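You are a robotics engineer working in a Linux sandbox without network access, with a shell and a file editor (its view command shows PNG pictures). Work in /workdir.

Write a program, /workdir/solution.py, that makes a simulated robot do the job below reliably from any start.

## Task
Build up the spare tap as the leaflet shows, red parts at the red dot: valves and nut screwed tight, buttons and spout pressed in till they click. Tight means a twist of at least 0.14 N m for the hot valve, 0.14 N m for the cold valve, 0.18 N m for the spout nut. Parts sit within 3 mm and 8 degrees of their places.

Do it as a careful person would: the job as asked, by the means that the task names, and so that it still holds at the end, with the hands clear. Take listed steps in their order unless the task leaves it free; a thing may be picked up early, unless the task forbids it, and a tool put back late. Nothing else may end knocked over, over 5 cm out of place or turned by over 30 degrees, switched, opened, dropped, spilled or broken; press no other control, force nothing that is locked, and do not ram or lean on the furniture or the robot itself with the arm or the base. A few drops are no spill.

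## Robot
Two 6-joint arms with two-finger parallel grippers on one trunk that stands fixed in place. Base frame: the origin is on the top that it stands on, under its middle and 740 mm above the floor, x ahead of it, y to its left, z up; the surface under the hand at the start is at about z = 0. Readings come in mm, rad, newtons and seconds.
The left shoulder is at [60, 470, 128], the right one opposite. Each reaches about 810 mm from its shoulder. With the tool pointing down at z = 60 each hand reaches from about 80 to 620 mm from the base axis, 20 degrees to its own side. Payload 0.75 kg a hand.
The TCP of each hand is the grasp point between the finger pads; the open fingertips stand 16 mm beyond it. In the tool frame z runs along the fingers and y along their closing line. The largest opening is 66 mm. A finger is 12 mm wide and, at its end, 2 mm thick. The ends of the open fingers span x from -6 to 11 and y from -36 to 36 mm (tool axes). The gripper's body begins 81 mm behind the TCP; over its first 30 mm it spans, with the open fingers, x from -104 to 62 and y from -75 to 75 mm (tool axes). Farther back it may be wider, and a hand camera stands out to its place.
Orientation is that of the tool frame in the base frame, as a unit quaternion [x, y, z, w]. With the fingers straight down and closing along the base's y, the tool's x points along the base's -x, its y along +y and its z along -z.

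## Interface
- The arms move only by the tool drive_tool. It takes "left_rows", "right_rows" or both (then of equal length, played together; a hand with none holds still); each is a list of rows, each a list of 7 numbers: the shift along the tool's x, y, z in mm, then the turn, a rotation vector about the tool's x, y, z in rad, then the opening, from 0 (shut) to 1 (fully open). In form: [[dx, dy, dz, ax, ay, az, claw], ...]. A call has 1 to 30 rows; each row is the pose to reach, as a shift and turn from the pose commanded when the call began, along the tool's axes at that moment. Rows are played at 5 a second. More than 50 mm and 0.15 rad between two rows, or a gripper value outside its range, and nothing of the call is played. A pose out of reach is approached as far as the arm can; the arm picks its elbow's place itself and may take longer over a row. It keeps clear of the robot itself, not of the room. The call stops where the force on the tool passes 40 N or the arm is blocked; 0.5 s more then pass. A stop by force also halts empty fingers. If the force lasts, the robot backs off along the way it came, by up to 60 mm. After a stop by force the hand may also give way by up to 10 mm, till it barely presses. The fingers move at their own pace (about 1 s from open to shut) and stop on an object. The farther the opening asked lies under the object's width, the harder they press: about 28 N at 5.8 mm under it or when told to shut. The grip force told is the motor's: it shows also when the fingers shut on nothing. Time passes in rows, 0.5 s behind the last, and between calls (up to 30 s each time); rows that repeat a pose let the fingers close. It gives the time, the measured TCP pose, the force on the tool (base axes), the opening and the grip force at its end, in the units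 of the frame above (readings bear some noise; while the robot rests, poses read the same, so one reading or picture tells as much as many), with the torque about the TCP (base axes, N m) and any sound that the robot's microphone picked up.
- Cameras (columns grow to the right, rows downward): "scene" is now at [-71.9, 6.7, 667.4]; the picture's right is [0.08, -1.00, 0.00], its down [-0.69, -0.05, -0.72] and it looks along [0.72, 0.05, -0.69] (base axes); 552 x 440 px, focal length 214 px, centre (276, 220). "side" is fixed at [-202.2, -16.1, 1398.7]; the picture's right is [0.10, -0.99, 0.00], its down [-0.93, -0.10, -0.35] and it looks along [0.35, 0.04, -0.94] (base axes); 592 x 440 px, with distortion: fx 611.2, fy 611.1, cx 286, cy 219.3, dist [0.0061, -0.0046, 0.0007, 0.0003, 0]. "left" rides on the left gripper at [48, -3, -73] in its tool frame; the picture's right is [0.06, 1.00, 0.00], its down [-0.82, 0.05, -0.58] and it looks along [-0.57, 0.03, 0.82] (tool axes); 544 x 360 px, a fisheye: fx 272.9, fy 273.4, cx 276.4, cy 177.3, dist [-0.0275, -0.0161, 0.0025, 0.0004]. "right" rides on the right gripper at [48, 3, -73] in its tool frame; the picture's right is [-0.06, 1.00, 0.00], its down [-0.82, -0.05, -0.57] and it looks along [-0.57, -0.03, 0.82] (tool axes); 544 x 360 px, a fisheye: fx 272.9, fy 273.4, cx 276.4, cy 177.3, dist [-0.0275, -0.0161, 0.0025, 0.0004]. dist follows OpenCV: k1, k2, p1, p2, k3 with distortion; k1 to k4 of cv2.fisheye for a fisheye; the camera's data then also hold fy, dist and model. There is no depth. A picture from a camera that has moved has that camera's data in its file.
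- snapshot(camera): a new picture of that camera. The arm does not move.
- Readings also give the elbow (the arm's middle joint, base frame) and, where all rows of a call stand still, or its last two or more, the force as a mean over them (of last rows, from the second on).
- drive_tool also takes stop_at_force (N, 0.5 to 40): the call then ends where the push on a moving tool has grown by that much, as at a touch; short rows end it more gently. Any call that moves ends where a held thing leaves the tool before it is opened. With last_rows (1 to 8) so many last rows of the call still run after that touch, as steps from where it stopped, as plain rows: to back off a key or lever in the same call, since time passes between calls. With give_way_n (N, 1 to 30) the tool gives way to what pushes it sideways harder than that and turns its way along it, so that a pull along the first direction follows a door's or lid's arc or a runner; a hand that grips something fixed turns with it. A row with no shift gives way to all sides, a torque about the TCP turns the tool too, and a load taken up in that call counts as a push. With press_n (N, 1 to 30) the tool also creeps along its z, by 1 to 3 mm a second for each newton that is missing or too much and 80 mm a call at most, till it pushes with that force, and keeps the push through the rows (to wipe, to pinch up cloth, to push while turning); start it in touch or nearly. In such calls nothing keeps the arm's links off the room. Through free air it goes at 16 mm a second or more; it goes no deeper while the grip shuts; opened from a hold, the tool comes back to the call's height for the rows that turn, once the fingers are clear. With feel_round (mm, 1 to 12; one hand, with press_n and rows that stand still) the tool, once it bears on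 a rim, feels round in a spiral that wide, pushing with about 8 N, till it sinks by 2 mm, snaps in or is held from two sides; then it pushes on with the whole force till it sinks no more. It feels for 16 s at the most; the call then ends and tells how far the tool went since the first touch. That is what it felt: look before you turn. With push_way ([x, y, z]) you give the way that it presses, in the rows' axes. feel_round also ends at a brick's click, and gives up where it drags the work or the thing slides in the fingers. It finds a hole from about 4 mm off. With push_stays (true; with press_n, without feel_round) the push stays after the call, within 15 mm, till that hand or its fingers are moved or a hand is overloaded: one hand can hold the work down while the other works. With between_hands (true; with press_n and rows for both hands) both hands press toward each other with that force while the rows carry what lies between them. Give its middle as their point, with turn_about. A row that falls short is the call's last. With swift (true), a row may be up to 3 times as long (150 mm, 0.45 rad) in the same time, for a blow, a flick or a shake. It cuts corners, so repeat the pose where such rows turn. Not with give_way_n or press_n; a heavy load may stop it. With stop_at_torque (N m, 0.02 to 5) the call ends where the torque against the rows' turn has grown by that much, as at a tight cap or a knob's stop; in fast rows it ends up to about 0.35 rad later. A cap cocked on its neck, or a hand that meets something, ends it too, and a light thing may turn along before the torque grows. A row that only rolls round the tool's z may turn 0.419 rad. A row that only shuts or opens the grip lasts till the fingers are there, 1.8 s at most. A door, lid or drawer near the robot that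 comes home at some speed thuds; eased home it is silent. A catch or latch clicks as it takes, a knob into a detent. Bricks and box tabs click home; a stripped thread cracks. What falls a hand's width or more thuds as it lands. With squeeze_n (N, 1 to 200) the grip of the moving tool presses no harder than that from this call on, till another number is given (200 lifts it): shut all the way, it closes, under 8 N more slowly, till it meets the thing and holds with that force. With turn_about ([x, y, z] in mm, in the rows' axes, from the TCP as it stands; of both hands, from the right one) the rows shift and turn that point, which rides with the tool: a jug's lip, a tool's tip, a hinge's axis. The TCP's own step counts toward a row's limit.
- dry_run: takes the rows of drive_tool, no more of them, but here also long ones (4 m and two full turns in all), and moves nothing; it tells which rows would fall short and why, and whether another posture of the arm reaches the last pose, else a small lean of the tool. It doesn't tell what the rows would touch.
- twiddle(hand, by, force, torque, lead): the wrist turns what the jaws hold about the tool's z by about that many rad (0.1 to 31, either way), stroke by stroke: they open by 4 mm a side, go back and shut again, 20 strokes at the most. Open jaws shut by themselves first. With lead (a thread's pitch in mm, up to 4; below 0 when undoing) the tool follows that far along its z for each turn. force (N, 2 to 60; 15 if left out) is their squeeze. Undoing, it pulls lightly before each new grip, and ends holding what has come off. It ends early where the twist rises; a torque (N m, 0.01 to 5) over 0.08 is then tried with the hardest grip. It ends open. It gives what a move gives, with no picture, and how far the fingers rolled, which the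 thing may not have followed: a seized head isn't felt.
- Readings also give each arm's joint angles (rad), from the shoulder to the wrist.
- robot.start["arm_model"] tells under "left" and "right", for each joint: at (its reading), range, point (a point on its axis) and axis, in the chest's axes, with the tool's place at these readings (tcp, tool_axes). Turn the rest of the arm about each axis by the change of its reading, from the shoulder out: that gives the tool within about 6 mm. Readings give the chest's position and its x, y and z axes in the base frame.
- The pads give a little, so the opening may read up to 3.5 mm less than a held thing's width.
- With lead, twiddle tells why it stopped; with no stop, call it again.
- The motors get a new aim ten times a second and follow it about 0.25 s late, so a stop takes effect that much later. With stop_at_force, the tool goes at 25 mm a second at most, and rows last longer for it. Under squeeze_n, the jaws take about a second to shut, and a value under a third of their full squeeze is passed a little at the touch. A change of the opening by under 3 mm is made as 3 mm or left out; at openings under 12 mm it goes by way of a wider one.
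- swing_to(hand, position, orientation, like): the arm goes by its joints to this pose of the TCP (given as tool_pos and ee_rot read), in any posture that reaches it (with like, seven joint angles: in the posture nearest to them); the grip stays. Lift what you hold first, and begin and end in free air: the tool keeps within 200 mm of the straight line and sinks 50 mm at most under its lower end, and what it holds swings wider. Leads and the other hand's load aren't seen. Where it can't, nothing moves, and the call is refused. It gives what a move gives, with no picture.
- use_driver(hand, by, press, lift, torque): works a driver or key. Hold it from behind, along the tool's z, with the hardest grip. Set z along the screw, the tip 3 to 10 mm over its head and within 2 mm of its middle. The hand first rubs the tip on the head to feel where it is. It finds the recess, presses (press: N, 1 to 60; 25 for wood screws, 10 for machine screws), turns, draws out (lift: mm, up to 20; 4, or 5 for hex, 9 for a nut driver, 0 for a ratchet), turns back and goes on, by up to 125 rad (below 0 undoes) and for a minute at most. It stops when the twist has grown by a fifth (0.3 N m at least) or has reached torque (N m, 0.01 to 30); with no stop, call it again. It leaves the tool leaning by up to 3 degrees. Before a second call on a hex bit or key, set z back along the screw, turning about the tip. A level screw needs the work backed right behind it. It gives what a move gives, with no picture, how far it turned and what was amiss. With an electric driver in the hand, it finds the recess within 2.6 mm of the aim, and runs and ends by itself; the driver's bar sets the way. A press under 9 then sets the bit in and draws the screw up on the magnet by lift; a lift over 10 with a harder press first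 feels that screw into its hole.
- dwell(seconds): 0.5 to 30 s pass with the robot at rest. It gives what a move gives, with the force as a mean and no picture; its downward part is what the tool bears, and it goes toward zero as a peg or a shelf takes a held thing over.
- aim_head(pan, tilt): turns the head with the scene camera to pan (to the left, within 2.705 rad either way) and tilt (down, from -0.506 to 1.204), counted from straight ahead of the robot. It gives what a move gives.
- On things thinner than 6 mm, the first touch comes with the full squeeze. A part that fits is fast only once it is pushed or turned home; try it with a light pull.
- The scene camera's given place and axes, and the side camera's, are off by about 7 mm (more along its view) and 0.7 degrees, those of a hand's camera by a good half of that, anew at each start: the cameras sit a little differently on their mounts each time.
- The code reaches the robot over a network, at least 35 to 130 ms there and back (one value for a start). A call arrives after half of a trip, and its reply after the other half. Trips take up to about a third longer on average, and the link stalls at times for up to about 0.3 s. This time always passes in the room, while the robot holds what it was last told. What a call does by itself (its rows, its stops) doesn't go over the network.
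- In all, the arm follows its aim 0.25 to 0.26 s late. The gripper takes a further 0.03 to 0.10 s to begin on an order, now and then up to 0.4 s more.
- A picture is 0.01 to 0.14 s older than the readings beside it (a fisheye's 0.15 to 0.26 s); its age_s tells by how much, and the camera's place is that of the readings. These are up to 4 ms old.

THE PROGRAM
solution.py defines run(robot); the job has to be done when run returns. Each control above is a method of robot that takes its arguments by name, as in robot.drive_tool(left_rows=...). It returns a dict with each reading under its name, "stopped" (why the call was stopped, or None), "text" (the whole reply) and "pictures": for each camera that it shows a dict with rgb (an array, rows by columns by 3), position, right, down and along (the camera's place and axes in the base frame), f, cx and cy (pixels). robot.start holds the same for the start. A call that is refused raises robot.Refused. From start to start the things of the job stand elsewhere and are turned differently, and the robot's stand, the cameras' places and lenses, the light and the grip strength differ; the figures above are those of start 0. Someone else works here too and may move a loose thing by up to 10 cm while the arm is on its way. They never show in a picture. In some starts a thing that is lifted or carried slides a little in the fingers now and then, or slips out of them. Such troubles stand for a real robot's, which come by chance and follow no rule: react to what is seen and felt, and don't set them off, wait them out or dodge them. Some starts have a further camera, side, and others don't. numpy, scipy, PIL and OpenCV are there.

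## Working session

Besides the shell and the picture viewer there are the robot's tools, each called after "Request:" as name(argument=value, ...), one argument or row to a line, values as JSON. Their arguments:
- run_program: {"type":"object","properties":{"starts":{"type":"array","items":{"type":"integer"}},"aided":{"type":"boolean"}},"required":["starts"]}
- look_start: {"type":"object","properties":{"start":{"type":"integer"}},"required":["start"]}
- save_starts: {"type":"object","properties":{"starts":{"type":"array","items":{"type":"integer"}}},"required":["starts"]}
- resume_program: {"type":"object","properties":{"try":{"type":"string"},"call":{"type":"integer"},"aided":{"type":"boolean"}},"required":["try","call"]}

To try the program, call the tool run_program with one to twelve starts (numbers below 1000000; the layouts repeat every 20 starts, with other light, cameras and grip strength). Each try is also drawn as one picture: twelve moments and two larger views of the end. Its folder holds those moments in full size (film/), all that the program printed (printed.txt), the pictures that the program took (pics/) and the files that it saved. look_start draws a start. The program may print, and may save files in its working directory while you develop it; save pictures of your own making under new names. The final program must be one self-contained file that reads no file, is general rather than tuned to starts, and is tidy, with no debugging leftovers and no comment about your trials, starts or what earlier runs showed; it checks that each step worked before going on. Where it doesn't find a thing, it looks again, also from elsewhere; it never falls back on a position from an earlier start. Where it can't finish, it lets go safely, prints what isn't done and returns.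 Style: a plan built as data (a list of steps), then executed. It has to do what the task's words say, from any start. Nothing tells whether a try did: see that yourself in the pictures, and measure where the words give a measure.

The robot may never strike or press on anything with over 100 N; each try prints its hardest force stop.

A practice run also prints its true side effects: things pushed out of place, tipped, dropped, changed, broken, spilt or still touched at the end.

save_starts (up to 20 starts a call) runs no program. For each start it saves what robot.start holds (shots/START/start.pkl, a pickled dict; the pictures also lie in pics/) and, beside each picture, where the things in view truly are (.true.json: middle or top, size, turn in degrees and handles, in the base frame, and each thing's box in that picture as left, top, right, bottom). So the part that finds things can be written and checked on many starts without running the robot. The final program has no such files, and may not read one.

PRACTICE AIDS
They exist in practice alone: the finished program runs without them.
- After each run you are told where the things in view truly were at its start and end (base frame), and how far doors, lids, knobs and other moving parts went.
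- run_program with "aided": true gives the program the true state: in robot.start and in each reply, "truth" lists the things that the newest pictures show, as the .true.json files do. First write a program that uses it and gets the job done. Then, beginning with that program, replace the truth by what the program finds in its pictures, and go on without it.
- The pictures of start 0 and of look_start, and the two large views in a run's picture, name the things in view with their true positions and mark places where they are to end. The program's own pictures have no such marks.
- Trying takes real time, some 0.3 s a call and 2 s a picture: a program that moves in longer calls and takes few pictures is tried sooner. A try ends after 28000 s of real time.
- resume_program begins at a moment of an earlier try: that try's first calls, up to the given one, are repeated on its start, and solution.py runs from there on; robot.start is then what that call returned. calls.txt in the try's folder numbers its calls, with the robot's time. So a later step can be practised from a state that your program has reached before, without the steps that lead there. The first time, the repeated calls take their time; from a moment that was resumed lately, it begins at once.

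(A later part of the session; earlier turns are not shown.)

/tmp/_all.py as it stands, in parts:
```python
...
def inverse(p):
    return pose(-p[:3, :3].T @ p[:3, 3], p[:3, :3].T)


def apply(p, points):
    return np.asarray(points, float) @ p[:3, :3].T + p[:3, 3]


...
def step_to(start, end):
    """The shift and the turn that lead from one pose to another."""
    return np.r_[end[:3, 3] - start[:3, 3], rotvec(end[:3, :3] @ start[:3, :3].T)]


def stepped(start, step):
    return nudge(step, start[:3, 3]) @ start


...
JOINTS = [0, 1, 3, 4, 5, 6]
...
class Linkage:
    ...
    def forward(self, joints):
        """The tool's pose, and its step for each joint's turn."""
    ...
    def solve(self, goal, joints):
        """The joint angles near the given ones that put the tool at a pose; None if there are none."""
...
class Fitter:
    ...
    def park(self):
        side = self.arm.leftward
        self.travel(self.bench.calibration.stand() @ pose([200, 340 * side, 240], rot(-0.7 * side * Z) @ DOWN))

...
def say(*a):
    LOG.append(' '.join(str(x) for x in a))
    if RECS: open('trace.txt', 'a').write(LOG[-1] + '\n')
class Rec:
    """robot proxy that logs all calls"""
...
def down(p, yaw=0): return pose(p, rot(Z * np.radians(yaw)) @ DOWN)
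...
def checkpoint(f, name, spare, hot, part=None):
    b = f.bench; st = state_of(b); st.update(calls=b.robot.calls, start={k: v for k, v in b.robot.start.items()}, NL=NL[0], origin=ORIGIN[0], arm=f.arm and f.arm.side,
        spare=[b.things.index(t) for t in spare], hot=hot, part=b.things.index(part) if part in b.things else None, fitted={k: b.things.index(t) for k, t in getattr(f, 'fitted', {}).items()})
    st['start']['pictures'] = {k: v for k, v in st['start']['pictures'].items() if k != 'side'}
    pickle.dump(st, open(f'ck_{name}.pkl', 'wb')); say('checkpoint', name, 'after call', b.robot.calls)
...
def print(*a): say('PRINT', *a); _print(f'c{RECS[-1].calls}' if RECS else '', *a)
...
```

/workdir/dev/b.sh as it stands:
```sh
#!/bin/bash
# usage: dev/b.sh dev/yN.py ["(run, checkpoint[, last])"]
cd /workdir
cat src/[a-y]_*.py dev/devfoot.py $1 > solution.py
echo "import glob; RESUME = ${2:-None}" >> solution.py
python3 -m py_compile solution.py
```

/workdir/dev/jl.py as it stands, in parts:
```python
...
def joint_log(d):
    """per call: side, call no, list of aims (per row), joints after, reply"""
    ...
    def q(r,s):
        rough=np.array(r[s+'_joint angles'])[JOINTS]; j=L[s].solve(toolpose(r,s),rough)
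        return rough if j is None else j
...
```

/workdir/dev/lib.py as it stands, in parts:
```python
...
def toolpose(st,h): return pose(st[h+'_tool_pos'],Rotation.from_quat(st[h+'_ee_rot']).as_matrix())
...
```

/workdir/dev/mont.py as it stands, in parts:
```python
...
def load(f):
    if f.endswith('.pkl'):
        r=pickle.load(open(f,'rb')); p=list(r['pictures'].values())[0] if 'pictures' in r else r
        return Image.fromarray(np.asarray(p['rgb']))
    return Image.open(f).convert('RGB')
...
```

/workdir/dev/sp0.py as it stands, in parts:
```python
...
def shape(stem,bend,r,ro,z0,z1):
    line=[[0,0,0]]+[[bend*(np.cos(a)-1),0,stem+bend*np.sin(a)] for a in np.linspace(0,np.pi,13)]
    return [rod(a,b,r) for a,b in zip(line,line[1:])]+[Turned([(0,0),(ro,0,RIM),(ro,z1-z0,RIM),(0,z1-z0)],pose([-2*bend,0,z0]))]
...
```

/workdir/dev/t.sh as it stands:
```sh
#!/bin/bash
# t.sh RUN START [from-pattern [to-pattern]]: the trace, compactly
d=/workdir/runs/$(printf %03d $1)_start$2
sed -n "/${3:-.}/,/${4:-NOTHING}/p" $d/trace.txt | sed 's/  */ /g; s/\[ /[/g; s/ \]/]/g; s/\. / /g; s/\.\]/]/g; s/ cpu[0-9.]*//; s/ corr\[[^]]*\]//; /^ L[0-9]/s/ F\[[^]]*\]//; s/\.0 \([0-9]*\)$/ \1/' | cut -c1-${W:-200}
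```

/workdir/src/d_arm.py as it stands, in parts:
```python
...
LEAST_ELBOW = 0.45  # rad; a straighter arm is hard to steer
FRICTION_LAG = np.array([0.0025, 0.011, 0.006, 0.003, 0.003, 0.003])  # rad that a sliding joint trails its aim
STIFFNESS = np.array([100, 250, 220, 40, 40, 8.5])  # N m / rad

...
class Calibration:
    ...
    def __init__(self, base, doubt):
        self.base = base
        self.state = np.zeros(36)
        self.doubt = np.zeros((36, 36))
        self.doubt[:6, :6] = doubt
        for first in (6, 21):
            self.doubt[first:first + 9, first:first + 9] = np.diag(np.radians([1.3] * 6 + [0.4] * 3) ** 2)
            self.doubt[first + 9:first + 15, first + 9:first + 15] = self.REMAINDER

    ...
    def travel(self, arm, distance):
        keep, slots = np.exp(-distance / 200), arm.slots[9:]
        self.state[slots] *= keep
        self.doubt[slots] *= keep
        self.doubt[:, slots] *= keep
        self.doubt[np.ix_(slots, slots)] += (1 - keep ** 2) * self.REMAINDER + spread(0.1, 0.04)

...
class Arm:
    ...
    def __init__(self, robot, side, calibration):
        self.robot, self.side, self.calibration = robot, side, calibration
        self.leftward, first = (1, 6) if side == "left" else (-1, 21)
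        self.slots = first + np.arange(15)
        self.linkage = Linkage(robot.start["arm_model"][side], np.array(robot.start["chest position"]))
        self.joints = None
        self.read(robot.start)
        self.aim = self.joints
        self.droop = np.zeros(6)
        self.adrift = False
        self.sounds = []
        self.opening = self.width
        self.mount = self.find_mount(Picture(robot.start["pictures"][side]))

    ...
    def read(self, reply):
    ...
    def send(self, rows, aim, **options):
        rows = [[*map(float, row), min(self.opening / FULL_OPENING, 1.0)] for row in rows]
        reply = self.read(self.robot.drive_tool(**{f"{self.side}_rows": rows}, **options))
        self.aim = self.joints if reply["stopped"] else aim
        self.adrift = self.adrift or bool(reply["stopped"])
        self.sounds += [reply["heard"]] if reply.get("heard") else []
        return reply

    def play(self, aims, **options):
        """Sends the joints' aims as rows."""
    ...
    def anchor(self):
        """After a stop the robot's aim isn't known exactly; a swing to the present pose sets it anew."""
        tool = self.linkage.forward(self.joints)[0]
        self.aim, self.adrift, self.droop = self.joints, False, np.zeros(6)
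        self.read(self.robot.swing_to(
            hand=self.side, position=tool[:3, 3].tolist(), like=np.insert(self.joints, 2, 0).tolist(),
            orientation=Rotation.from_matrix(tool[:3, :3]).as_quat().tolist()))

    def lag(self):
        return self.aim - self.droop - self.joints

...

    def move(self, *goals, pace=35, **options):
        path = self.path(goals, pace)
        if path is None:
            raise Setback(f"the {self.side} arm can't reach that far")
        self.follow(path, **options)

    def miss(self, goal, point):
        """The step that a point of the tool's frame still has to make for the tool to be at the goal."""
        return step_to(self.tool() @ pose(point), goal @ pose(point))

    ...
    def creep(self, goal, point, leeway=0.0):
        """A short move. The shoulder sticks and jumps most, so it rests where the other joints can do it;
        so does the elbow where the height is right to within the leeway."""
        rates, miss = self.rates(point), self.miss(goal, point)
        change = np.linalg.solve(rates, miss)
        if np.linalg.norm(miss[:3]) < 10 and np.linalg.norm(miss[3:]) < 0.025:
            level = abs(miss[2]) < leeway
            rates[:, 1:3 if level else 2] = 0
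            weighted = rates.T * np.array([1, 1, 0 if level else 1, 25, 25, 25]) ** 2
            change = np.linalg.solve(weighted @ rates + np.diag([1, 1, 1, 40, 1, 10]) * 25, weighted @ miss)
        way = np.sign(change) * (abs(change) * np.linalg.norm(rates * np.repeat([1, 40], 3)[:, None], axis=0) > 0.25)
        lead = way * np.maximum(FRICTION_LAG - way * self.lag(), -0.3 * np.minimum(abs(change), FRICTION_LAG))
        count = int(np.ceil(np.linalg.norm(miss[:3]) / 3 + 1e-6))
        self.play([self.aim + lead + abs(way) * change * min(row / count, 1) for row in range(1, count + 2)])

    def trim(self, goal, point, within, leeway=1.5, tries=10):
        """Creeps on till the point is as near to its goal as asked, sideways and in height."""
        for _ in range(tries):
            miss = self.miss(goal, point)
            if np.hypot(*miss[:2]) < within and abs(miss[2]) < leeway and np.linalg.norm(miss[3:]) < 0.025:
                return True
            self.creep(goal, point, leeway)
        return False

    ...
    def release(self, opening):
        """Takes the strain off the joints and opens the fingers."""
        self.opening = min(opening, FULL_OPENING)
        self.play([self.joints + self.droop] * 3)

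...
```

```bash
cd /workdir && grep -h aim runs/053_start1/trace.txt | sed 's/  */ /g; s/\[ /[/g'
```

```text
same aim [315.24, -94.75, 216.81] q [0 0 0 0 0 0] pos [0. 0. 0.]
same aim [315.24, -94.75, 216.81] q [3 2 -3 0 6 2] pos [-1.3 0.4 -0.1]
same aim [315.24, -94.75, 216.81] q [1 -1 4 0 -1 1] pos [-0.9 -0.6 -0.4]
same aim [315.24, -94.75, 216.81] q [3 1 0 0 5 0] pos [-2.4 -0.2 -0.5]
same aim [315.24, -94.75, 216.81] q [4 -3 3 0 2 2] pos [-2.5 -0.2 0.7]
same aim [315.24, -94.75, 216.81] q [3 -3 4 1 1 3] pos [-2.3 -0.2 0.8]
same aim [315.24, -94.75, 216.81] q [1 2 -3 1 8 -1] pos [-1.6 -0.6 0.7]
same aim [315.24, -94.75, 216.81] q [0 0 0 -1 0 0] pos [0.3 -0.4 0.6]
x aim [315.24, -94.75, 216.81] q [0 3 -5 1 8 -1] pos [-0.7 0.1 0.4]
x aim [315.49, -94.75, 216.81] q [4 1 1 -1 0 3] pos [-1.8 0.6 -0.7]
x aim [315.74, -94.75, 216.81] q [1 -1 5 2 0 1] pos [-1.9 -0.1 -0.8]
x aim [315.99, -94.75, 216.81] q [3 1 0 1 1 2] pos [-1.5 1.2 -0.4]
x aim [316.24, -94.75, 216.81] q [1 1 3 1 -1 0] pos [-0.6 0.3 -1.2]
x aim [316.49, -94.75, 216.81] q [3 6 -3 1 5 0] pos [-1.1 1.1 -1.6]
x aim [316.74, -94.75, 216.81] q [0 1 0 1 0 0] pos [0.1 0.1 0.2]
x aim [316.99, -94.75, 216.81] q [1 6 -7 0 6 1] pos [-0.1 1.4 0. ]
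x aim [317.24, -94.75, 216.81] q [1 3 -3 -1 0 1] pos [0.1 1.6 -0.7]
x aim [317.49, -94.75, 216.81] q [0 2 -1 0 1 0] pos [0. 0.4 -0.6]
x aim [317.74, -94.75, 216.81] q [-1 1 3 2 -3 -3] pos [0.8 -0.1 -1.5]
x aim [317.99, -94.75, 216.81] q [-1 6 -9 0 9 -1] pos [1.6 -0.3 0.7]
x aim [318.24, -94.75, 216.81] q [-3 8 -10 0 5 -7] pos [3.5 0.6 -0.3]
x aim [318.49, -94.75, 216.81] q [-3 7 -9 0 2 -8] pos [4. 0.7 -0.2]
z aim [315.24, -94.75, 216.81] q [1 6 -5 1 6 0] pos [-1. 1.3 -1.2]
z aim [315.24, -94.75, 217.06] q [4 2 0 -1 0 2] pos [-1. 1. -0.6]
z aim [315.24, -94.75, 217.31] q [1 6 -7 1 5 -1] pos [-0.5 1.5 -0.3]
z aim [315.24, -94.75, 217.56] q [1 -1 6 1 -3 0] pos [-1.5 -0.2 -1.1]
z aim [315.24, -94.75, 217.81] q [0 0 1 1 1 -1] pos [-0.6 -0.1 0.4]
z aim [315.24, -94.75, 218.06] q [1 2 -2 -1 3 0] pos [-0.5 0. 0.5]
z aim [315.24, -94.75, 218.31] q [1 -1 1 -1 1 1] pos [-1. -0.3 1.4]
z aim [315.24, -94.75, 218.56] q [3 2 -5 -1 8 1] pos [-1.5 0.2 1. ]
z aim [315.24, -94.75, 218.81] q [1 -1 0 0 5 0] pos [-1. -0.8 1.4]
z aim [315.24, -94.75, 219.06] q [0 -3 1 0 2 1] pos [-0.6 -1. 1.8]
ry aim [315.24, -94.75, 216.81] q [1 5 -3 1 6 -1] pos [-1. 0.8 -0.5]
ry aim [315.24, -94.75, 216.81] q [3 1 0 1 1 0] pos [-1.7 0.5 -0.2]
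ry aim [315.24, -94.75, 216.81] q [3 0 0 2 2 1] pos [-2. 0.6 0.8]
ry aim [315.24, -94.75, 216.81] q [3 -1 5 2 0 2] pos [-2.6 0.1 -0.7]
ry aim [315.24, -94.75, 216.81] q [4 3 -3 2 7 1] pos [-2.7 0.8 -0.4]
ry aim [315.24, -94.75, 216.81] q [3 5 -2 5 2 0] pos [-1.6 1.6 -1.7]
ry aim [315.24, -94.75, 216.81] q [0 5 -2 5 2 0] pos [-1. 1.3 -1.4]
ry aim [315.24, -94.75, 216.81] q [1 3 -3 3 8 1] pos [-2.1 0. -0.6]
ry aim [315.24, -94.75, 216.81] q [1 2 -1 9 7 1] pos [-3.7 0.6 -0.5]
ry aim [315.24, -94.75, 216.81] q [0 2 -2 8 7 -5] pos [-1.9 0.5 -0.2]
ry aim [315.24, -94.75, 216.81] q [0 7 -9 9 14 -1] pos [-2.4 0.9 0. ]
ry aim [315.24, -94.75, 216.81] q [-1 6 -5 9 8 -1] pos [-1.7 0.4 -1.2]
ry aim [315.24, -94.75, 216.81] q [-1 3 -3 10 9 -3] pos [-2.2 0.1 -0.1]
ry aim [315.24, -94.75, 216.81] q [-2 3 -3 10 12 -1] pos [-2.4 -0.9 -0.2]
same aim [315.24, -94.75, 216.81] q [5 -1 4 0 3 3] pos [-3.5 -0.5 -0.5]
same aim [315.24, -94.75, 216.81] q [3 -3 6 0 1 2] pos [-2.5 -1.1 -0.4]
same aim [315.24, -94.75, 216.81] q [1 1 0 0 1 2] pos [-0.5 0.2 0.2]
```

```bash
cd /workdir/dev && export OMP_NUM_THREADS=1 OPENBLAS_NUM_THREADS=1 && cat > jl6.py <<'EOF'
from jl import *
rows=[]
for run in ('050_start1','050_start3','050_start11','051_start0','051_start1'):
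    J=joint_log('/workdir/runs/'+run)
    for e in J:
        s=e['side']
        if not e['exact'] or e['r']['stopped'] or e['r'][s+'_ft_force'][2]>3.5 or np.linalg.norm(e['r'][s+'_ft_force'])>7: continue
        if run[:3]=='051' and len(e['aims'])>12: continue
        T,R=e['L'].forward(e['joints']); way=np.zeros(6)
        for j in range(6):
            d=np.diff(e['aims'][:,j]); d=d[abs(d)>2e-4]
            if not len(d): continue
            k=len(d)
            while k>0 and d[k-1]*d[-1]>0: k-=1
            last=d[k:].sum()
            if abs(last)>0.034*(1 if j in (1,2) else 0.45): way[j]=np.sign(last)
        rows.append((run,s,R[2]/1000,np.cross(R[3:].T,T[:3,0])[:,2],way,1000*(e['aims'][-1]-e['joints']),e['r'][s+'_gripper_force'],np.cross(R[3:].T,T[:3,2])[:,2]))
pickle.dump(rows,open('/tmp/lagrows.pkl','wb'))
EOF
python3 jl6.py; cat > jl7.py <<'EOF'
import pickle,numpy as np
np.set_printoptions(precision=1,suppress=True,linewidth=200)
rows=pickle.load(open('/tmp/lagrows.pkl','rb'))
def rfit(A,y):
    w=np.ones(len(y))
    for _ in range(20):
        c=np.linalg.solve((A.T*w)@A+1e-4*np.eye(A.shape[1]),(A.T*w)@y); r=y-A@c; s=1.48*np.median(abs(r)); w=1/(1+(r/(2.5*s))**2)
    return c,s,r
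for j in range(6):
    R=[r for r in rows if r[4][j]]; L=np.array([r[2] for r in R]); Xl=np.array([r[3][j] for r in R]); Zl=np.array([r[7][j] for r in R]); w=np.array([r[4][j] for r in R]); y=np.array([r[5][j] for r in R]); one=np.ones(len(y))
    print('joint',j,len(y),'up',(w>0).sum(),'L',L[:,j].min().round(2),L[:,j].max().round(2))
    for name,A in {'L w':[L[:,j],w],'L w w|L|':[L[:,j],w,w*abs(L[:,j])],'L X w w|L|':[L[:,j],Xl,w,w*abs(L[:,j])],'1 L X w w|L|':[one,L[:,j],Xl,w,w*abs(L[:,j])],'L L2 Z X w w|L|':[L[:,j],L[:,2],Zl,Xl,w,w*abs(L[:,j])]}.items():
        c,s,r=rfit(np.array(A).T,y); print('  ',name,c,'sd',round(s,2))
    c,s,r=rfit(np.array([L[:,j],w,w*abs(L[:,j])]).T,y)
    print('   ',{k[2:3]+k[9:]+sd[0]+str(int(ww)):round(float(np.median([x for x,q in zip(r,R) if q[0]==k and q[1]==sd and q[4][j]==ww] or [0])),1) for k in sorted({q[0] for q in R})[:3] for sd in ('left','right') for ww in (1,-1)})
EOF
python3 jl7.py
```

```text
joint 0 69 up 37 L 0.0 0.0
   L w [0.  0.8] sd 2.43
   L w w|L| [0.  0.8 0. ] sd 2.43
   L X w w|L| [0.  0.  0.8 0. ] sd 2.43
   1 L X w w|L| [0.  0.  0.  0.8 0. ] sd 2.47
   L L2 Z X w w|L| [ 0.  -0.   0.   0.   0.8  0. ] sd 2.44
    {'01l1': 0.0, '01l-1': 0.9, '01r1': 1.9, '01r-1': 0.0, '011l1': 1.2, '011l-1': -2.4, '011r1': 0.4, '011r-1': 0.1, '03l1': 0.0, '03l-1': -0.7, '03r1': -0.0, '03r-1': -0.5}
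joint 1 164 up 126 L -0.59 -0.18
   L w [34.5 10.2] sd 3.53
   L w w|L| [37.7  2.1 22.7] sd 3.98
   L X w w|L| [41.6  2.   2.9 20.9] sd 3.74
   1 L X w w|L| [ 7.3 54.4 -0.9  2.8 22.3] sd 3.56
   L L2 Z X w w|L| [ 59.1 -26.3 -11.8   1.4   5.3  17. ] sd 3.69
    {'01l1': 0.0, '01l-1': 4.1, '01r1': 1.8, '01r-1': 1.8, '011l1': -0.4, '011l-1': -0.7, '011r1': 0.8, '011r-1': 2.8, '03l1': 3.9, '03l-1': 6.5, '03r1': -0.1, '03r-1': -1.0}
joint 2 318 up 227 L -0.42 -0.22
   L w [7.4 5.6] sd 8.22
   L w w|L| [ 7.8 -1.2 23.5] sd 7.73
   L X w w|L| [-4.9 -5.   2.  12.8] sd 7.77
   1 L X w w|L| [-12.6 -45.2  -4.    6.9  -3.5] sd 7.56
   L L2 Z X w w|L| [ -0.6  -0.6 -10.8  -4.    5.3   1.9] sd 7.34
    {'01l1': -4.1, '01l-1': 0.0, '01r1': 0.9, '01r-1': -3.0, '011l1': -2.3, '011l-1': -3.9, '011r1': 8.8, '011r-1': 10.6, '03l1': 8.4, '03l-1': 9.3, '03r1': -1.0, '03r-1': -5.9}
joint 3 101 up 83 L -0.13 0.13
   L w [51.6  2.7] sd 2.23
   L w w|L| [39.5  2.2 42.3] sd 2.4
   L X w w|L| [44.7  1.1  1.7 48.2] sd 2.16
   1 L X w w|L| [ 1.3 43.8  1.6  0.4 54.3] sd 2.64
   L L2 Z X w w|L| [ 0.6 -4.8  8.3  1.6  0.4 53.9] sd 2.38
    {'01l1': 0.0, '01l-1': 0.0, '01r1': -0.8, '01r-1': 0.0, '011l1': -0.3, '011l-1': 3.0, '011r1': 1.4, '011r-1': 5.2, '03l1': 0.0, '03l-1': 0.0, '03r1': 1.5, '03r-1': -1.3}
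joint 4 387 up 183 L -0.08 0.11
   L w [63.8  4.2] sd 6.45
   L w w|L| [63.5  4.1 12.6] sd 6.45
   L X w w|L| [68.  -2.7  4.2  5.1] sd 5.83
   1 L X w w|L| [-5.4 85.4  2.5  4.  -7. ] sd 5.03
   L L2 Z X w w|L| [150.8  17.6 -13.9   2.2   4.   -5.4] sd 5.24
    {'01l1': -0.5, '01l-1': 0.0, '01r1': -6.9, '01r-1': -2.6, '011l1': -3.4, '011l-1': -1.4, '011r1': -7.4, '011r-1': -7.9, '03l1': -5.0, '03l-1': -8.1, '03r1': -3.9, '03r-1': -2.7}
joint 5 206 up 112 L -0.0 0.0
   L w [20.4  4.1] sd 3.79
   L w w|L| [20.4  4.1 10.5] sd 3.79
   L X w w|L| [  9.5 -20.    3.9   8.1] sd 3.84
   1 L X w w|L| [ -0.7   6.6 -18.5   4.    5.6] sd 3.36
   L L2 Z X w w|L| [  6.1   2.5   3.6 -17.9   4.    5.4] sd 3.29
    {'01l1': -3.5, '01l-1': 0.0, '01r1': -1.3, '01r-1': 1.0, '011l1': -0.8, '011l-1': -1.2, '011r1': -0.8, '011r-1': -3.3, '03l1': -2.8, '03l-1': 5.6, '03r1': 1.6, '03r-1': -0.9}
```

```bash
cd /workdir/dev && export OMP_NUM_THREADS=1 OPENBLAS_NUM_THREADS=1 && cat > jl5.py <<'EOF'
import pickle,glob
for d in ('051_start0','051_start1'):
    log=pickle.load(open(f'/workdir/runs/{d}/log.pkl','rb')); st=pickle.load(open(f'/workdir/runs/{d}/ck_0.pkl','rb'))['start']
    print(st['left_tool_pos'],st['right_tool_pos'])
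    for n,kw,r in log[:4]: print(n,kw.get('hand'),r['left_tool_pos'],r['right_tool_pos'],r['t'])
for d in ('050_start1','050_start11'):
    log=pickle.load(open(f'/workdir/runs/{d}/log.pkl','rb')); last=None
    for i,(n,kw,r) in enumerate(log):
        if 'left_tool_pos' not in r: continue
        if n=='swing_to' or r['stopped']: print(i,n,kw.get('hand') or list(kw)[0],last['left_tool_pos'],r['left_tool_pos'],last['right_tool_pos'],r['right_tool_pos'],(r['stopped'] or '')[:20])
        last=r
EOF
python3 jl5.py
```

```text
[332.5, 117.6, 252.9] [333.5, -113.5, 252.6]
swing_to left [332.6, 117.3, 251.1] [333.8, -113.1, 252.6] 3.0
swing_to right [332.6, 117.3, 251.1] [334.2, -112.8, 250.3] 3.8
drive_tool None [199.5, 341.4, 238.9] [334.2, -112.8, 250.2] 6.6
drive_tool None [199.5, 341.4, 238.9] [319.6, -95.7, 162.6] 8.6
[320.0, 148.1, 252.9] [337.1, -103.7, 252.3]
swing_to left [320.5, 147.2, 250.8] [337.1, -103.7, 252.3] 3.0
swing_to right [320.5, 147.2, 250.8] [337.6, -103.0, 248.7] 3.8
drive_tool None [200.0, 339.3, 239.3] [337.6, -102.9, 248.5] 6.4
drive_tool None [200.0, 339.3, 239.3] [317.0, -94.0, 162.6] 8.6
137 drive_tool left_rows [319.6, 52.8, 120.7] [319.2, 52.4, 119.5] [198.3, -343.6, 243.6] [198.2, -343.6, 243.6] stopped in row 24 (l
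152 swing_to left [319.1, 53.2, 166.7] [319.4, 53.2, 163.7] [198.2, -343.6, 243.6] [198.2, -343.6, 243.6] 
231 drive_tool right_rows [199.0, 335.4, 238.5] [199.0, 335.4, 238.5] [322.8, -98.1, 118.8] [322.3, -98.0, 118.6] stopped in row 5 (ri
260 drive_tool right_rows [199.0, 335.4, 238.5] [199.0, 335.4, 238.5] [321.5, -97.4, 119.3] [321.5, -97.2, 119.3] stopped in row 3 (ri
273 swing_to right [199.0, 335.4, 238.5] [199.0, 335.4, 238.5] [321.3, -98.6, 170.2] [320.9, -98.5, 167.7] 
219 drive_tool right_rows [203.5, 347.1, 243.0] [203.5, 347.1, 243.0] [373.0, -41.0, 118.6] [371.7, -40.0, 116.9] stopped in row 24 (r
234 swing_to right [203.5, 347.1, 243.0] [203.5, 347.1, 243.0] [372.1, -42.3, 170.2] [372.1, -42.4, 166.7] 
341 drive_tool left_rows [375.2, 31.1, 98.0] [375.9, 31.5, 98.0] [207.2, -338.8, 238.3] [207.2, -338.8, 238.2] stopped in row 4 (le
364 swing_to left [371.9, 37.4, 121.0] [371.8, 37.6, 117.9] [207.2, -338.8, 238.2] [207.2, -338.8, 238.2] 
```

```bash
cd /workdir && mkdir -p dev/old2 && cp src/*.py dev/old2/ && python3 - <<'EOF'
import re
p='src/d_arm.py'; s=open(p).read()
s=s.replace('''FRICTION_LAG = np.array([0.0025, 0.011, 0.006, 0.003, 0.003, 0.003])  # rad that a sliding joint trails its aim
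''','''SAG = 1e-6 * np.array([0, 39, 28, 45, 64, 0])  # rad that a joint sags for each mm of the tool's lever
FRICTION_LAG = 0.0027  # rad that a sliding joint without a load trails its aim
''')
old=s[s.index('    def lag(self):'):s.index('    def move(self, *goals')]
new='''    def aim_for(self, joints, way=0):
        """The aim that drags the joints to these angles against their friction, each in its way; 0 lets it rest."""
        sag = SAG * self.linkage.forward(joints)[1][2]
        return joints + self.droop + sag + way * (FRICTION_LAG + abs(sag) / 2)

    def follow(self, path, ease=(0.3, 0), gain=0.25, **options):
        """Follows joint angles in free air, and learns from what is missing at the end."""
        aims, reached = [], self.joints
        for joints in path:
            change = (joints - reached) * (abs(joints - reached) > 0.0007)
            reached = reached + change
            aims.append(self.aim_for(reached, np.sign(change)))
        self.play(aims[:-1] + [aims[-1] - share * (change + 0.004 * np.sign(change)) for share in ease], **options)
        self.droop = self.droop + gain * (change != 0) * np.clip(reached - self.joints, -0.012, 0.012)

'''
s=s.replace(old,new)
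old=s[s.index('        way = np.sign(change) * (abs(change) * np.linalg.norm'):s.index('    def trim(self')]
new='''        self.follow([self.joints + change], ease=(0.6, 0.35, 0.2, 0.12, 0.08, 0.04, 0), gain=0.4)

'''
s=s.replace(old,new)
s=s.replace("self.play([self.joints + self.droop] * 3)","self.play([self.aim_for(self.joints)] * 3)")
s=s.replace('''        self.aim = self.joints if reply["stopped"] else aim
        self.adrift = self.adrift or bool(reply["stopped"])
''','''        self.aim = aim
        for arm in self.calibration.arms if reply["stopped"] else ():
            arm.aim, arm.adrift = arm.joints, True
''')
s=s.replace("        self.adrift = False\n        self.sounds","        self.adrift = True\n        self.sounds")
s=s.replace('''        self.slots = first + np.arange(15)
''','''        self.slots = first + np.arange(15)
        calibration.arms.append(self)
''')
s=s.replace('''        self.base = base
''','''        self.base, self.arms = base, []
''')
s=s.replace('"""After a stop the robot\'s aim isn\'t known exactly;','"""At the start and after a stop the robot\'s aim isn\'t known exactly;')
open(p,'w').write(s)
EOF
cat > dev/x23.py <<'EOF'
def experiment(robot):
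    f = Fitter(Rec(robot)); b = f.bench; rng = np.random.default_rng(0); out = []
    checkpoint(f, 0, [], 1)
    a = b.arms['right']; o = b.arms['left']; f.arm = o; f.park(); f.arm = a; P = np.array([2.4, 0, 12])
    for spot, yaw in (([10, -75, 130], 30), ([-90, -100, 70], -100), ([55, -165, 90], 120)):
        g = down(spot, yaw); f.travel(g)
        for k in range(4):
            g = down(np.array(spot) + rng.normal(size=3) * 2, yaw); ms = [a.miss(g, P)[:3]]
            for i in range(4):
                a.creep(g, P, 1.0); ms.append(a.miss(g, P)[:3])
                if np.hypot(*ms[-1][:2]) < 0.3 and abs(ms[-1][2]) < 1: break
            say('creep', *ms, 'droop', 1000 * a.droop)
EOF
dev/b.sh dev/x23.py
```

```text
(no output)
```

Request:
run_program(
  starts=[1,11],
  aided=true,
)

```text
start 1: the program ran to its end; ended at 112 s after 53 calls; force stops 0; side effects: mx spout is still touched; picture: runs/054_start1/film.png
truly, at the start (base frame, mm): valve jumper middle [223.0, 140.0, 42.0], turned -90.0 degrees; fibre washer middle [223.0, 80.0, 35.0], turned -90.0 degrees; valve shroud middle [368.0, 145.0, 41.0], turned -90.0 degrees; cross head middle [338.0, 240.0, 33.0], turned -110.0 degrees; valve jumper middle [223.0, -180.0, 42.0], turned -90.0 degrees; fibre washer middle [223.0, -120.0, 35.0], turned -90.0 degrees; valve shroud middle [368.0, -185.0, 41.0], turned -90.0 degrees; cross head middle [338.0, -280.0, 33.0], turned -70.0 degrees; spout seal middle [223.0, 15.0, 36.0], turned -90.0 degrees; hot valve middle [298.0, 155.0, 60.0], turned -90.0 degrees; index button middle [253.0, 225.0, 30.0], turned -90.0 degrees; cold valve middle [298.0, -195.0, 60.0], turned -90.0 degrees; index button middle [253.0, -265.0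, 30.0], turned -90.0 degrees; spout nut middle [223.0, -55.0, 33.0], turned -90.0 degrees; swan neck spout middle [425.0, -205.0, 117.0], turned 180.0 degrees; mixer body middle [350.0, -20.0, 56.0], turned -90.0 degrees
truly, at the end (base frame, mm): valve jumper middle [223.0, 140.0, 42.0], turned -90.0 degrees; fibre washer middle [223.0, 80.0, 35.0], turned -90.0 degrees; valve shroud middle [368.0, 145.0, 41.0], turned -90.0 degrees; cross head middle [338.0, 240.0, 33.0], turned -110.0 degrees; valve jumper middle [223.0, -180.0, 42.0], turned -90.0 degrees; fibre washer middle [223.0, -120.0, 35.0], turned -90.0 degrees; valve shroud middle [368.0, -185.0, 41.0], turned -90.0 degrees; cross head middle [338.0, -280.0, 33.0], turned -70.0 degrees; spout seal middle [223.0, 15.0, 36.0], turned -90.0 degrees; hot valve middle [298.0, 155.0, 60.0], turned -90.0 degrees; index button middle [253.0, 225.0, 30.0], turned -90.0 degrees; cold valve middle [298.0, -195.0, 60.0], turned -90.0 degrees; index button middle [253.0, -265.0, 30.0], turned -90.0 degrees; spout nut middle [223.0, -55.0, 33.0], turned -90.0 degrees; swan neck spout middle [429.0, -207.0, 117.0], turned 176.0 degrees; mixer body middle [350.0, -20.0, 56.0], turned -90.0 degrees
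c53 wall 137 cpu 3

start 11: the program ran to its end; ended at 110 s after 51 calls; force stops 0; side effects: none; picture: runs/054_start11/film.png
truly, at the start (base frame, mm): valve jumper middle [273.0, 190.0, 42.0], turned -90.0 degrees; fibre washer middle [273.0, 130.0, 35.0], turned -90.0 degrees; valve shroud middle [418.0, 195.0, 41.0], turned -90.0 degrees; cross head middle [388.0, 290.0, 33.0], turned -110.0 degrees; valve jumper middle [273.0, -130.0, 42.0], turned -90.0 degrees; fibre washer middle [273.0, -70.0, 35.0], turned -90.0 degrees; valve shroud middle [418.0, -135.0, 41.0], turned -90.0 degrees; cross head middle [388.0, -230.0, 33.0], turned -70.0 degrees; spout seal middle [273.0, 65.0, 36.0], turned -90.0 degrees; hot valve middle [348.0, 205.0, 60.0], turned -90.0 degrees; index button middle [303.0, 275.0, 30.0], turned -90.0 degrees; cold valve middle [348.0, -145.0, 60.0], turned -90.0 degrees; index button middle [303.0, -215.0, 30.0], turned -90.0 degrees; spout nut middle [273.0, -5.0, 33.0], turned -90.0 degrees; swan neck spout middle [475.0, -155.0, 117.0], turned 180.0 degrees; mixer body middle [400.0, 30.0, 56.0], turned -90.0 degrees
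truly, at the end (base frame, mm): valve jumper middle [273.0, 190.0, 42.0], turned -90.0 degrees; fibre washer middle [273.0, 130.0, 35.0], turned -90.0 degrees; valve shroud middle [418.0, 195.0, 41.0], turned -90.0 degrees; cross head middle [388.0, 290.0, 33.0], turned -110.0 degrees; valve jumper middle [273.0, -130.0, 42.0], turned -90.0 degrees; fibre washer middle [273.0, -70.0, 35.0], turned -90.0 degrees; valve shroud middle [418.0, -135.0, 41.0], turned -90.0 degrees; cross head middle [388.0, -230.0, 33.0], turned -70.0 degrees; spout seal middle [273.0, 65.0, 36.0], turned -90.0 degrees; hot valve middle [348.0, 205.0, 60.0], turned -90.0 degrees; index button middle [303.0, 275.0, 30.0], turned -90.0 degrees; cold valve middle [348.0, -145.0, 60.0], turned -90.0 degrees; index button middle [303.0, -215.0, 30.0], turned -90.0 degrees; spout nut middle [273.0, -5.0, 33.0], turned -90.0 degrees; swan neck spout middle [489.0, -156.0, 116.0], turned 170.0 degrees; mixer body middle [400.0, 30.0, 56.0], turned -90.0 degrees
c51 wall 78 cpu 3
```

```bash
cd /workdir && dev/t.sh 54 1; dev/t.sh 54 11
```

```text
checkpoint 0 after call 0
 travel l c2 to[-102.9 360.2 216.1] yaw-41 miss[-1.2 2.3 -2.8] elbow2.03
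 travel r c4 to[10 -75 130] yaw30 miss[-1.4 -1.5 1.4] elbow1.34
creep [-1.1 -1.7 2.7] [-0.8 -0 -0.8] [-0.1 -0.8 -0.8] [-0.5 0.2 -1] [-0.6 0.4 0.7] droop [1.1 0 0.8 -0.3 1.3 2]
creep [-0.6 -0.4 0.1] [0.9 0.3 1.6] [0.7 0.5 0.2] [0.5 0.2 0.2] [-0 0.7 0.3] droop [0.6 0 0 0 -1 2]
creep [2.4 3.7 -1.8] [-1 0 -0.7] [0.8 0.4 -0.8] [0.8 0.4 -0.8] [0.4 0 -1.4] droop [-0.5 0 0.8 -0 -4.6 0]
creep [-4.7 -3.1 0.1] [-1.4 -0.6 0.4] [-0.6 -0.1 0.5] [0.2 -0.6 0.4] [0.2 -0.7 0.4] droop [-0.4 0 0.8 -0 0.4 1]
 travel r c21 to[-90 -100 70] yaw-100 miss[-0 0.6 -1.2] elbow1.82
creep [-4.7 0.1 -3.7] [-1.1 0 0.8] [-0.4 -0.1 0.8] [0.1 -0.3 0.7] [0.1 -0.2 0.8] droop [0.1 0.9 0.6 -0 3.3 -0.4]
creep [3.3 -0.9 2.7] [-0.2 2.2 1.2] [0.2 -1.2 -1.1] [0.3 0.2 1.3] [0.5 0.5 0.1] droop [-0.6 0.9 -1.6 0.2 3.4 0.3]
creep [2.8 3.7 0.5] [0.2 1.8 0.4] [0.5 -0.4 0.6] [-0.5 -0.1 0.6] [-0.4 -0 0.6] droop [0.5 0.9 -1.6 -1.2 1.5 2.2]
creep [1.5 -3.4 1.5] [-1.4 0.5 -0.1] [-0.1 -0.2 0.1] droop [1.2 0.9 -1.9 0.7 1.8 3.4]
 travel r c37 to[55 -165 90] yaw120 miss[0.1 -1.2 -1.6] elbow1.63
creep [1.9 -1 -3.1] [0.4 -1.9 -1.8] [0.7 -3 -0.8] [0.5 -1.9 -0.9] [1.1 -1.6 -0.9] droop [-6.4 1.3 2.8 0.5 3.2 13]
creep [-2.6 -2.7 1] [-0.8 -2 0.1] [1.1 -2.6 -0.1] [2.2 -0.6 -1] [-0.5 -0.6 -1] droop [-12.6 1.3 3.4 0.9 8.3 19.1]
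creep [-0.7 -0.1 -1.7] [-0.4 0.1 -1.8] [-0.3 -0.1 -1.6] [-0.6 -0.2 -1.5] [-0.2 -0.9 -1.1] droop [-12.6 1.3 10.2 1.1 1.9 21.2]
creep [2.9 -0 -0.1] [0.5 0.2 0.3] [0.3 -0 0.4] [0.3 -0 0.4] [0.3 -0 0.4] droop [-12.7 1.3 10.2 1.1 2.3 19]
PRINT wall 137 3
checkpoint 0 after call 0
 travel l c2 to[-163.1 303.4 220.5] yaw-40 miss[-0.2 2.4 -1.4] elbow2.03
 travel r c4 to[10 -75 130] yaw30 miss[0.4 0.6 -3.9] elbow0.82
creep [0.6 0.3 -2.6] [0 0.8 0.6] [-0.4 -0.3 0.5] [0.4 0.5 0.7] [-0.9 -1 -1.8] droop [1.1 0 -0.9 0.4 -0.3 2.2]
creep [-0.9 -1.8 -2.4] [0.2 -0.2 2.3] [-1.1 -1.4 -4.1] [0.7 0.4 4.2] [0.6 -0.2 -4.7] droop [1.1 0 1.4 1.4 -0.1 0.7]
creep [3 2.8 -6.9] [-0.1 0 -3.2] [0.1 -0.1 0.9] droop [1.3 1.3 2.6 0.7 -0.5 1.7]
creep [-5 -3.3 2.4] [0.9 -1.3 3.2] [1.1 0 0.8] [0.1 0.8 2.4] [-0.4 0.2 -2.6] droop [0.3 -3 7 0.6 -6 -0.1]
 travel r c19 to[-90 -100 70] yaw-100 miss[0.8 -0.3 -0.9] elbow1.48
creep [-3.9 -0.8 -3.4] [0.9 0.9 2.9] [1.2 1.4 2.2] [-0.2 -1.3 -1.7] [0.4 0.1 1.2] droop [0.4 -2 0.1 -1.4 -0.1 1.2]
creep [3.6 -0.6 3.1] [-1.8 -0.5 -1] [0.4 0.1 -0.9] [0.5 0.3 -0.9] [0.5 0.3 -0.9] droop [1.1 -2 2 -0.9 -0.6 -0.4]
creep [2.8 3.4 -0.5] [0 -0.5 -0.3] [0.4 -0.3 0.4] [0.5 0 0.4] [0.5 0 0.4] droop [0.5 -2 2 -0.9 1.8 -0]
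creep [2.4 -3.4 1.4] [0.2 0.2 -0.1] [-0.1 -0.3 -0.1] [-0.1 -0.3 -0.1] [-0.1 -0.3 -0.1] droop [0.7 -2 1.2 -1.4 3.5 1.2]
 travel r c37 to[55 -165 90] yaw120 miss[1.2 0.4 -2.4] elbow1.23
creep [3 0.6 -3.9] [-0.1 0.6 -0.3] [0.1 0.2 -0.3] droop [0.9 -0.6 0.9 -1.4 1.4 1.6]
creep [-3.5 -0.9 1.6] [0.9 -0.3 1.3] [-0.8 0.6 -0.4] [1.6 1 -0.4] [0.1 -0.3 -0.6] droop [0.5 -0.6 -0.8 -1.4 -1.6 1.3]
creep [-0.1 0.2 -1.4] [-1 -0.4 -0.2] [-0.5 0.1 -0.2] [-0.5 0.1 -0.2] [-0.5 0.1 0] droop [0.5 -0.6 -0.6 -1.4 3.1 1.3]
creep [2.6 0.9 1.1] [0.1 -1.4 -0.6] [-0.1 1 -0.7] [-0.4 0.2 -0.7] [0.9 1.6 0.2] droop [0.3 -0.6 1.3 -0.9 1.1 0.4]
PRINT wall 78 3
```

```bash
cd /workdir && cat > dev/x22.py <<'EOF'
def experiment(robot):
    f = Fitter(Rec(robot)); b = f.bench; rng = np.random.default_rng(0); out = []
    checkpoint(f, 0, [], 1)
    H = np.array([0.006, 0.012, 0.012, 0.006, 0.008, 0.006])
    a = b.arms['right']; o = b.arms['left']
    f.arm = o; f.park(); f.arm = a
    f.travel(down([10, -75, 190], 30)); base = a.aim.copy(); W = np.array([1, 1, -1, 1, 1, 1]); T0 = a.linkage.forward(base)[0]
    def swing(t):
        tool = a.linkage.forward(t)[0]; a.aim = t
        a.read(a.robot.swing_to(hand=a.side, position=tool[:3, 3].tolist(), like=np.insert(t, 2, 0).tolist(), orientation=Rotation.from_matrix(tool[:3, :3]).as_quat().tolist()))
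    def go(name, step, mode):
        T = stepped(T0, np.array(step, float)); t = a.linkage.solve(T, base)
        if mode == 'swing': swing(t - 4 * H * W); swing(t)
        elif mode == 'on': swing(t)
        elif mode == 'force': a.play([t + s * H * W for s in [-4, -4, -2, 0, 0]], stop_at_force=30)
        else: a.play([t + s * H * W for s in mode])
        r = b.robot.log[-1][2]; q = np.array(r['right_joint angles'])[JOINTS]
        out.append((name, T, t, q, r['right_tool_pos'], r['right_ee_rot']))
        say(name, 'aim', r['t'], 'q', np.round((q - out[0][3]) / 0.001534).astype(int), 'pos', np.array(r['right_tool_pos']) - out[0][4], 'lag', 1000 * (t - q))
    for k in range(8): go('swing', np.zeros(6), 'swing')
    for k in range(12): go('on', step_to(T0, a.linkage.forward(base + 0.001 * (k + 1) * W)[0]), 'on')
    for k in range(6): go('force', np.zeros(6), 'force')
    for k in range(6): go('ease', np.zeros(6), [-4, -4, -2, -1, -0.5, -0.25, -0.12, -0.06, -0.03, -0.015, -0.005, 0])
    pickle.dump(out, open('out.pkl', 'wb'))
EOF
dev/b.sh dev/x22.py
```

```text
(no output)
```

Request:
run_program(
  starts=[1],
  aided=true,
)

```text
start 1: the program ran to its end; ended at 64 s after 44 calls; force stops 0; side effects: none; picture: runs/055_start1/film.png
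truly, at the start (base frame, mm): valve jumper middle [223.0, 140.0, 42.0], turned -90.0 degrees; fibre washer middle [223.0, 80.0, 35.0], turned -90.0 degrees; valve shroud middle [368.0, 145.0, 41.0], turned -90.0 degrees; cross head middle [338.0, 240.0, 33.0], turned -110.0 degrees; valve jumper middle [223.0, -180.0, 42.0], turned -90.0 degrees; fibre washer middle [223.0, -120.0, 35.0], turned -90.0 degrees; valve shroud middle [368.0, -185.0, 41.0], turned -90.0 degrees; cross head middle [338.0, -280.0, 33.0], turned -70.0 degrees; spout seal middle [223.0, 15.0, 36.0], turned -90.0 degrees; hot valve middle [298.0, 155.0, 60.0], turned -90.0 degrees; index button middle [253.0, 225.0, 30.0], turned -90.0 degrees; cold valve middle [298.0, -195.0, 60.0], turned -90.0 degrees; index button middle [253.0, -265.0, 30.0], turned -90.0 degrees; spout nut middle [223.0, -55.0, 33.0], turned -90.0 degrees; swan neck spout middle [425.0, -205.0, 117.0], turned 180.0 degrees; mixer body middle [350.0, -20.0, 56.0], turned -90.0 degrees
truly, at the end (base frame, mm): valve jumper middle [223.0, 140.0, 42.0], turned -90.0 degrees; fibre washer middle [223.0, 80.0, 35.0], turned -90.0 degrees; valve shroud middle [368.0, 145.0, 41.0], turned -90.0 degrees; cross head middle [338.0, 240.0, 33.0], turned -110.0 degrees; valve jumper middle [223.0, -180.0, 42.0], turned -90.0 degrees; fibre washer middle [223.0, -120.0, 35.0], turned -90.0 degrees; valve shroud middle [368.0, -185.0, 41.0], turned -90.0 degrees; cross head middle [338.0, -280.0, 33.0], turned -70.0 degrees; spout seal middle [223.0, 15.0, 36.0], turned -90.0 degrees; hot valve middle [298.0, 155.0, 60.0], turned -90.0 degrees; index button middle [253.0, 225.0, 30.0], turned -90.0 degrees; cold valve middle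 [298.0, -195.0, 60.0], turned -90.0 degrees; index button middle [253.0, -265.0, 30.0], turned -90.0 degrees; spout nut middle [223.0, -55.0, 33.0], turned -90.0 degrees; swan neck spout middle [425.0, -205.0, 117.0], turned 180.0 degrees; mixer body middle [350.0, -20.0, 56.0], turned -90.0 degrees
c44 wall 42 cpu 3
```

```bash
cd /workdir && dev/t.sh 55 1
```

```text
checkpoint 0 after call 0
 travel l c2 to[-102.9 360.2 216.1] yaw-41 miss[-1.2 2.5 -3.2] elbow2.03
 travel r c4 to[10 -75 190] yaw30 miss[-1.9 -0.7 1.2] elbow1.15
swing aim 10.2 q [0 0 0 0 0 0] pos [0 0 0] lag [-0.8 -1 -22 5.3 9.4 -0.1]
swing aim 11.9 q [-3 0 1 5 0 -3] pos [0.5 -0.5 0] lag [4.2 -1 -24 -1.7 9.4 4.9]
swing aim 13.5 q [0 1 -3 0 1 -1] pos [0.3 0.1 0.1] lag [-0.8 -3 -18 5.3 8.4 1.9]
swing aim 15.1 q [0 0 0 0 0 -1] pos [0.2 0 -0.7] lag [-0.8 -1 -22 5.3 9.4 1.9]
swing aim 16.7 q [-2 3 -3 5 2 -3] pos [0.7 0 -0.5] lag [2.2 -5 -18 -1.7 6.4 4.9]
swing aim 18.3 q [-1 0 1 1 0 -1] pos [0 -0.2 -0.5] lag [1.2 -1 -24 3.3 9.4 1.9]
swing aim 19.9 q [-1 0 0 2 0 -2] pos [0.3 0.2 0] lag [1.2 -1 -22 2.3 9.4 2.9]
swing aim 21.5 q [0 1 -3 -1 2 -1] pos [0.4 0 0.1] lag [-0.8 -3 -18 7.3 6.4 1.9]
on aim 22.3 q [0 3 -6 3 5 -1] pos [-0.3 1 0.1] lag [0.2 -5 -14 1.3 2.4 2.9]
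on aim 23.1 q [0 3 -6 3 5 0] pos [-0.3 1 0.1] lag [1.2 -4 -15 2.3 3.4 1.9]
on aim 23.8 q [0 5 -7 3 5 1] pos [-0.1 1.3 0] lag [2.2 -5 -14 3.3 4.4 0.9]
on aim 24.6 q [1 5 -7 3 5 3] pos [-0.8 1.8 -0.3] lag [1.2 -4 -15 4.3 5.4 -0.1]
on aim 25.3 q [3 5 -7 3 5 3] pos [-1.2 1.9 -0.1] lag [0.2 -3 -16 5.3 6.4 -0.1]
on aim 26.1 q [3 6 -7 9 7 3] pos [-3 3 -1.1] lag [1.2 -4 -17 -2.7 5.4 0.9]
on aim 26.9 q [3 6 -7 9 7 3] pos [-3 3 -1.1] lag [2.2 -3 -18 -1.7 6.4 1.9]
on aim 27.6 q [3 7 -8 9 7 3] pos [-2.9 3.3 -1.4] lag [3.2 -4 -18 -0.7 7.4 2.9]
on aim 28.4 q [3 7 -8 9 7 5] pos [-3.4 3.5 -1.6] lag [3.2 -3 -19 0.3 8.4 1.9]
on aim 29.1 q [5 7 -8 9 7 6] pos [-4.2 4 -1.2] lag [2.2 -2 -20 1.3 9.4 0.9]
on aim 29.9 q [5 7 -8 9 7 7] pos [-4.7 4.3 -1.2] lag [3.2 -1 -21 2.3 10.4 -0.1]
on aim 30.6 q [6 14 -16 11 17 8] pos [-5.1 5 -2.1] lag [2.2 -10 -9 0.3 -4.6 -0.1]
force aim 33.4 q [-5 3 -5 5 3 -3] pos [1.9 -0.4 -0.4] lag [6.2 -6 -15 -1.7 4.4 4.9]
force aim 35.9 q [-2 0 1 3 0 0] pos [0.1 -0.3 -0.2] lag [2.2 -1 -24 0.3 9.4 -0.1]
force aim 38.4 q [-2 3 -5 5 5 -1] pos [0.2 -0.1 0.1] lag [2.2 -5 -15 -1.7 2.4 1.9]
force aim 40.8 q [-2 -1 2 5 0 -1] pos [-0.4 -0.6 -0.3] lag [2.2 1 -25 -1.7 9.4 1.9]
force aim 43.3 q [-2 0 0 5 2 -1] pos [-0.7 -0.3 0.2] lag [2.2 -1 -22 -2.7 6.4 1.9]
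force aim 45.7 q [-2 1 -3 5 5 -1] pos [-0.2 -0.4 0.7] lag [2.2 -3 -17 -1.7 1.4 1.9]
ease aim 48.8 q [-2 6 -9 2 9 -1] pos [0.8 0.1 0] lag [2.2 -10 -8 2.3 -4.6 1.9]
ease aim 51.7 q [-2 1 -1 -1 2 0] pos [1.4 -1.1 -0.3] lag [2.2 -3 -20 7.3 6.4 -0.1]
ease aim 54.7 q [-1 3 -5 1 3 -2] pos [0.8 0.1 -0.5] lag [1.2 -6 -15 3.3 4.4 2.9]
ease aim 57.7 q [-1 3 -3 0 1 0] pos [1.3 0.2 -0.2] lag [1.2 -5 -17 5.3 8.4 -0.1]
ease aim 60.6 q [-1 5 -6 3 8 0] pos [-0.1 -0.1 -0.4] lag [1.2 -8 -13 0.3 -2.6 -0.1]
ease aim 63.6 q [-2 1 -5 2 2 -1] pos [1.1 0 1.4] lag [2.2 -3 -15 2.3 6.4 1.9]
PRINT wall 42 3
```

```bash
cd /workdir/dev && export OMP_NUM_THREADS=1 OPENBLAS_NUM_THREADS=1 && cat > jl5.py <<'EOF'
import pickle,glob,numpy as np
np.set_printoptions(precision=2,suppress=True,linewidth=200)
for d in ('050_start1','050_start11','050_start3'):
    log=pickle.load(open(f'/workdir/runs/{d}/log.pkl','rb')); D=[]
    print([list(r)[:6] for n,kw,r in log if n=='snapshot'][0])
    log=[l for l in log if 'left_tool_pos' in l[2]]
    for (n0,k0,r0),(n1,k1,r1) in zip(log,log[1:]):
        for s in ('left','right'):
            if n0=='drive_tool' and s+'_rows' in k0 and (n1=='snapshot' or n1=='drive_tool' and s+'_rows' not in k1): D.append(np.linalg.norm(np.array(r1[s+'_tool_pos'])-r0[s+'_tool_pos']))
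    print(len(D),np.percentile(D,[50,75,90,97,100]))
EOF
python3 jl5.py
```

```text
['stopped', 'taken', 'truth', 'wall']
4 [0.   0.02 0.07 0.09 0.1 ]
['stopped', 'taken', 'truth', 'wall']
10 [0.1  0.13 0.23 0.45 0.55]
['stopped', 'taken', 'truth', 'wall']
8 [0.05 0.17 0.38 0.71 0.85]
```

```bash
cd /workdir/dev && export OMP_NUM_THREADS=1 OPENBLAS_NUM_THREADS=1 && cat > jl5.py <<'EOF'
from lib import *
np.set_printoptions(precision=2,suppress=True,linewidth=200)
for d in ('050_start1','050_start11','050_start3'):
    log=pickle.load(open(f'/workdir/runs/{d}/log.pkl','rb')); D={'left':[],'right':[]}
    for f in sorted(glob.glob(f'/workdir/runs/{d}/L*.pkl'))[2:]:
        r=pickle.load(open(f,'rb')); s=r['side']; rep=[l[2] for l in log[:r['call']] if 'left_tool_pos' in l[2]][-1]
        D[s].append(apply(inverse(toolpose(rep,s)),r['shot']['position']))
    for s in D:
        A=np.array(D[s]); e=np.linalg.norm(A-np.median(A,0),axis=1); print(d,s,len(A),np.median(A,0),np.percentile(e,[50,75,90,97,100]))
print({k:v for k,v in r['shot'].items() if k!='rgb'})
EOF
python3 jl5.py
```

```text
 050_start1 left 29 [ 49.02  -4.27 -72.65] [0.2  0.28 0.41 0.48 0.84]
 050_start1 right 66 [ 48.25   5.1  -73.39] [0.22 0.31 0.4  0.5  0.57]
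 050_start11 left 97 [ 49.01  -4.29 -72.65] [0.27 0.35 0.42 0.49 0.67]
 050_start11 right 67 [ 48.27   5.08 -73.35] [0.27 0.36 0.41 0.47 0.83]
 050_start3 left 53 [ 49.    -4.3  -72.71] [0.25 0.33 0.38 0.48 0.5 ]
 050_start3 right 140 [ 48.26   5.08 -73.38] [0.25 0.33 0.4  0.49 0.6 ]
 {'position': array([339.7, -80.9, 195.1]), 'right': array([-0.63, -0.77,  0.07]), 'down': array([-0.1 ,  0.16,  0.98]), 'along': array([-0.77,  0.61, -0.18]), 'f': 272.9, 'cx': 276.4, 'cy': 177.3, 'fy': 273.4, 'dist': array([-0.03, -0.02,  0.  ,  0.  ]), 'model': 'fisheye', 'age_s': 0.171}
```

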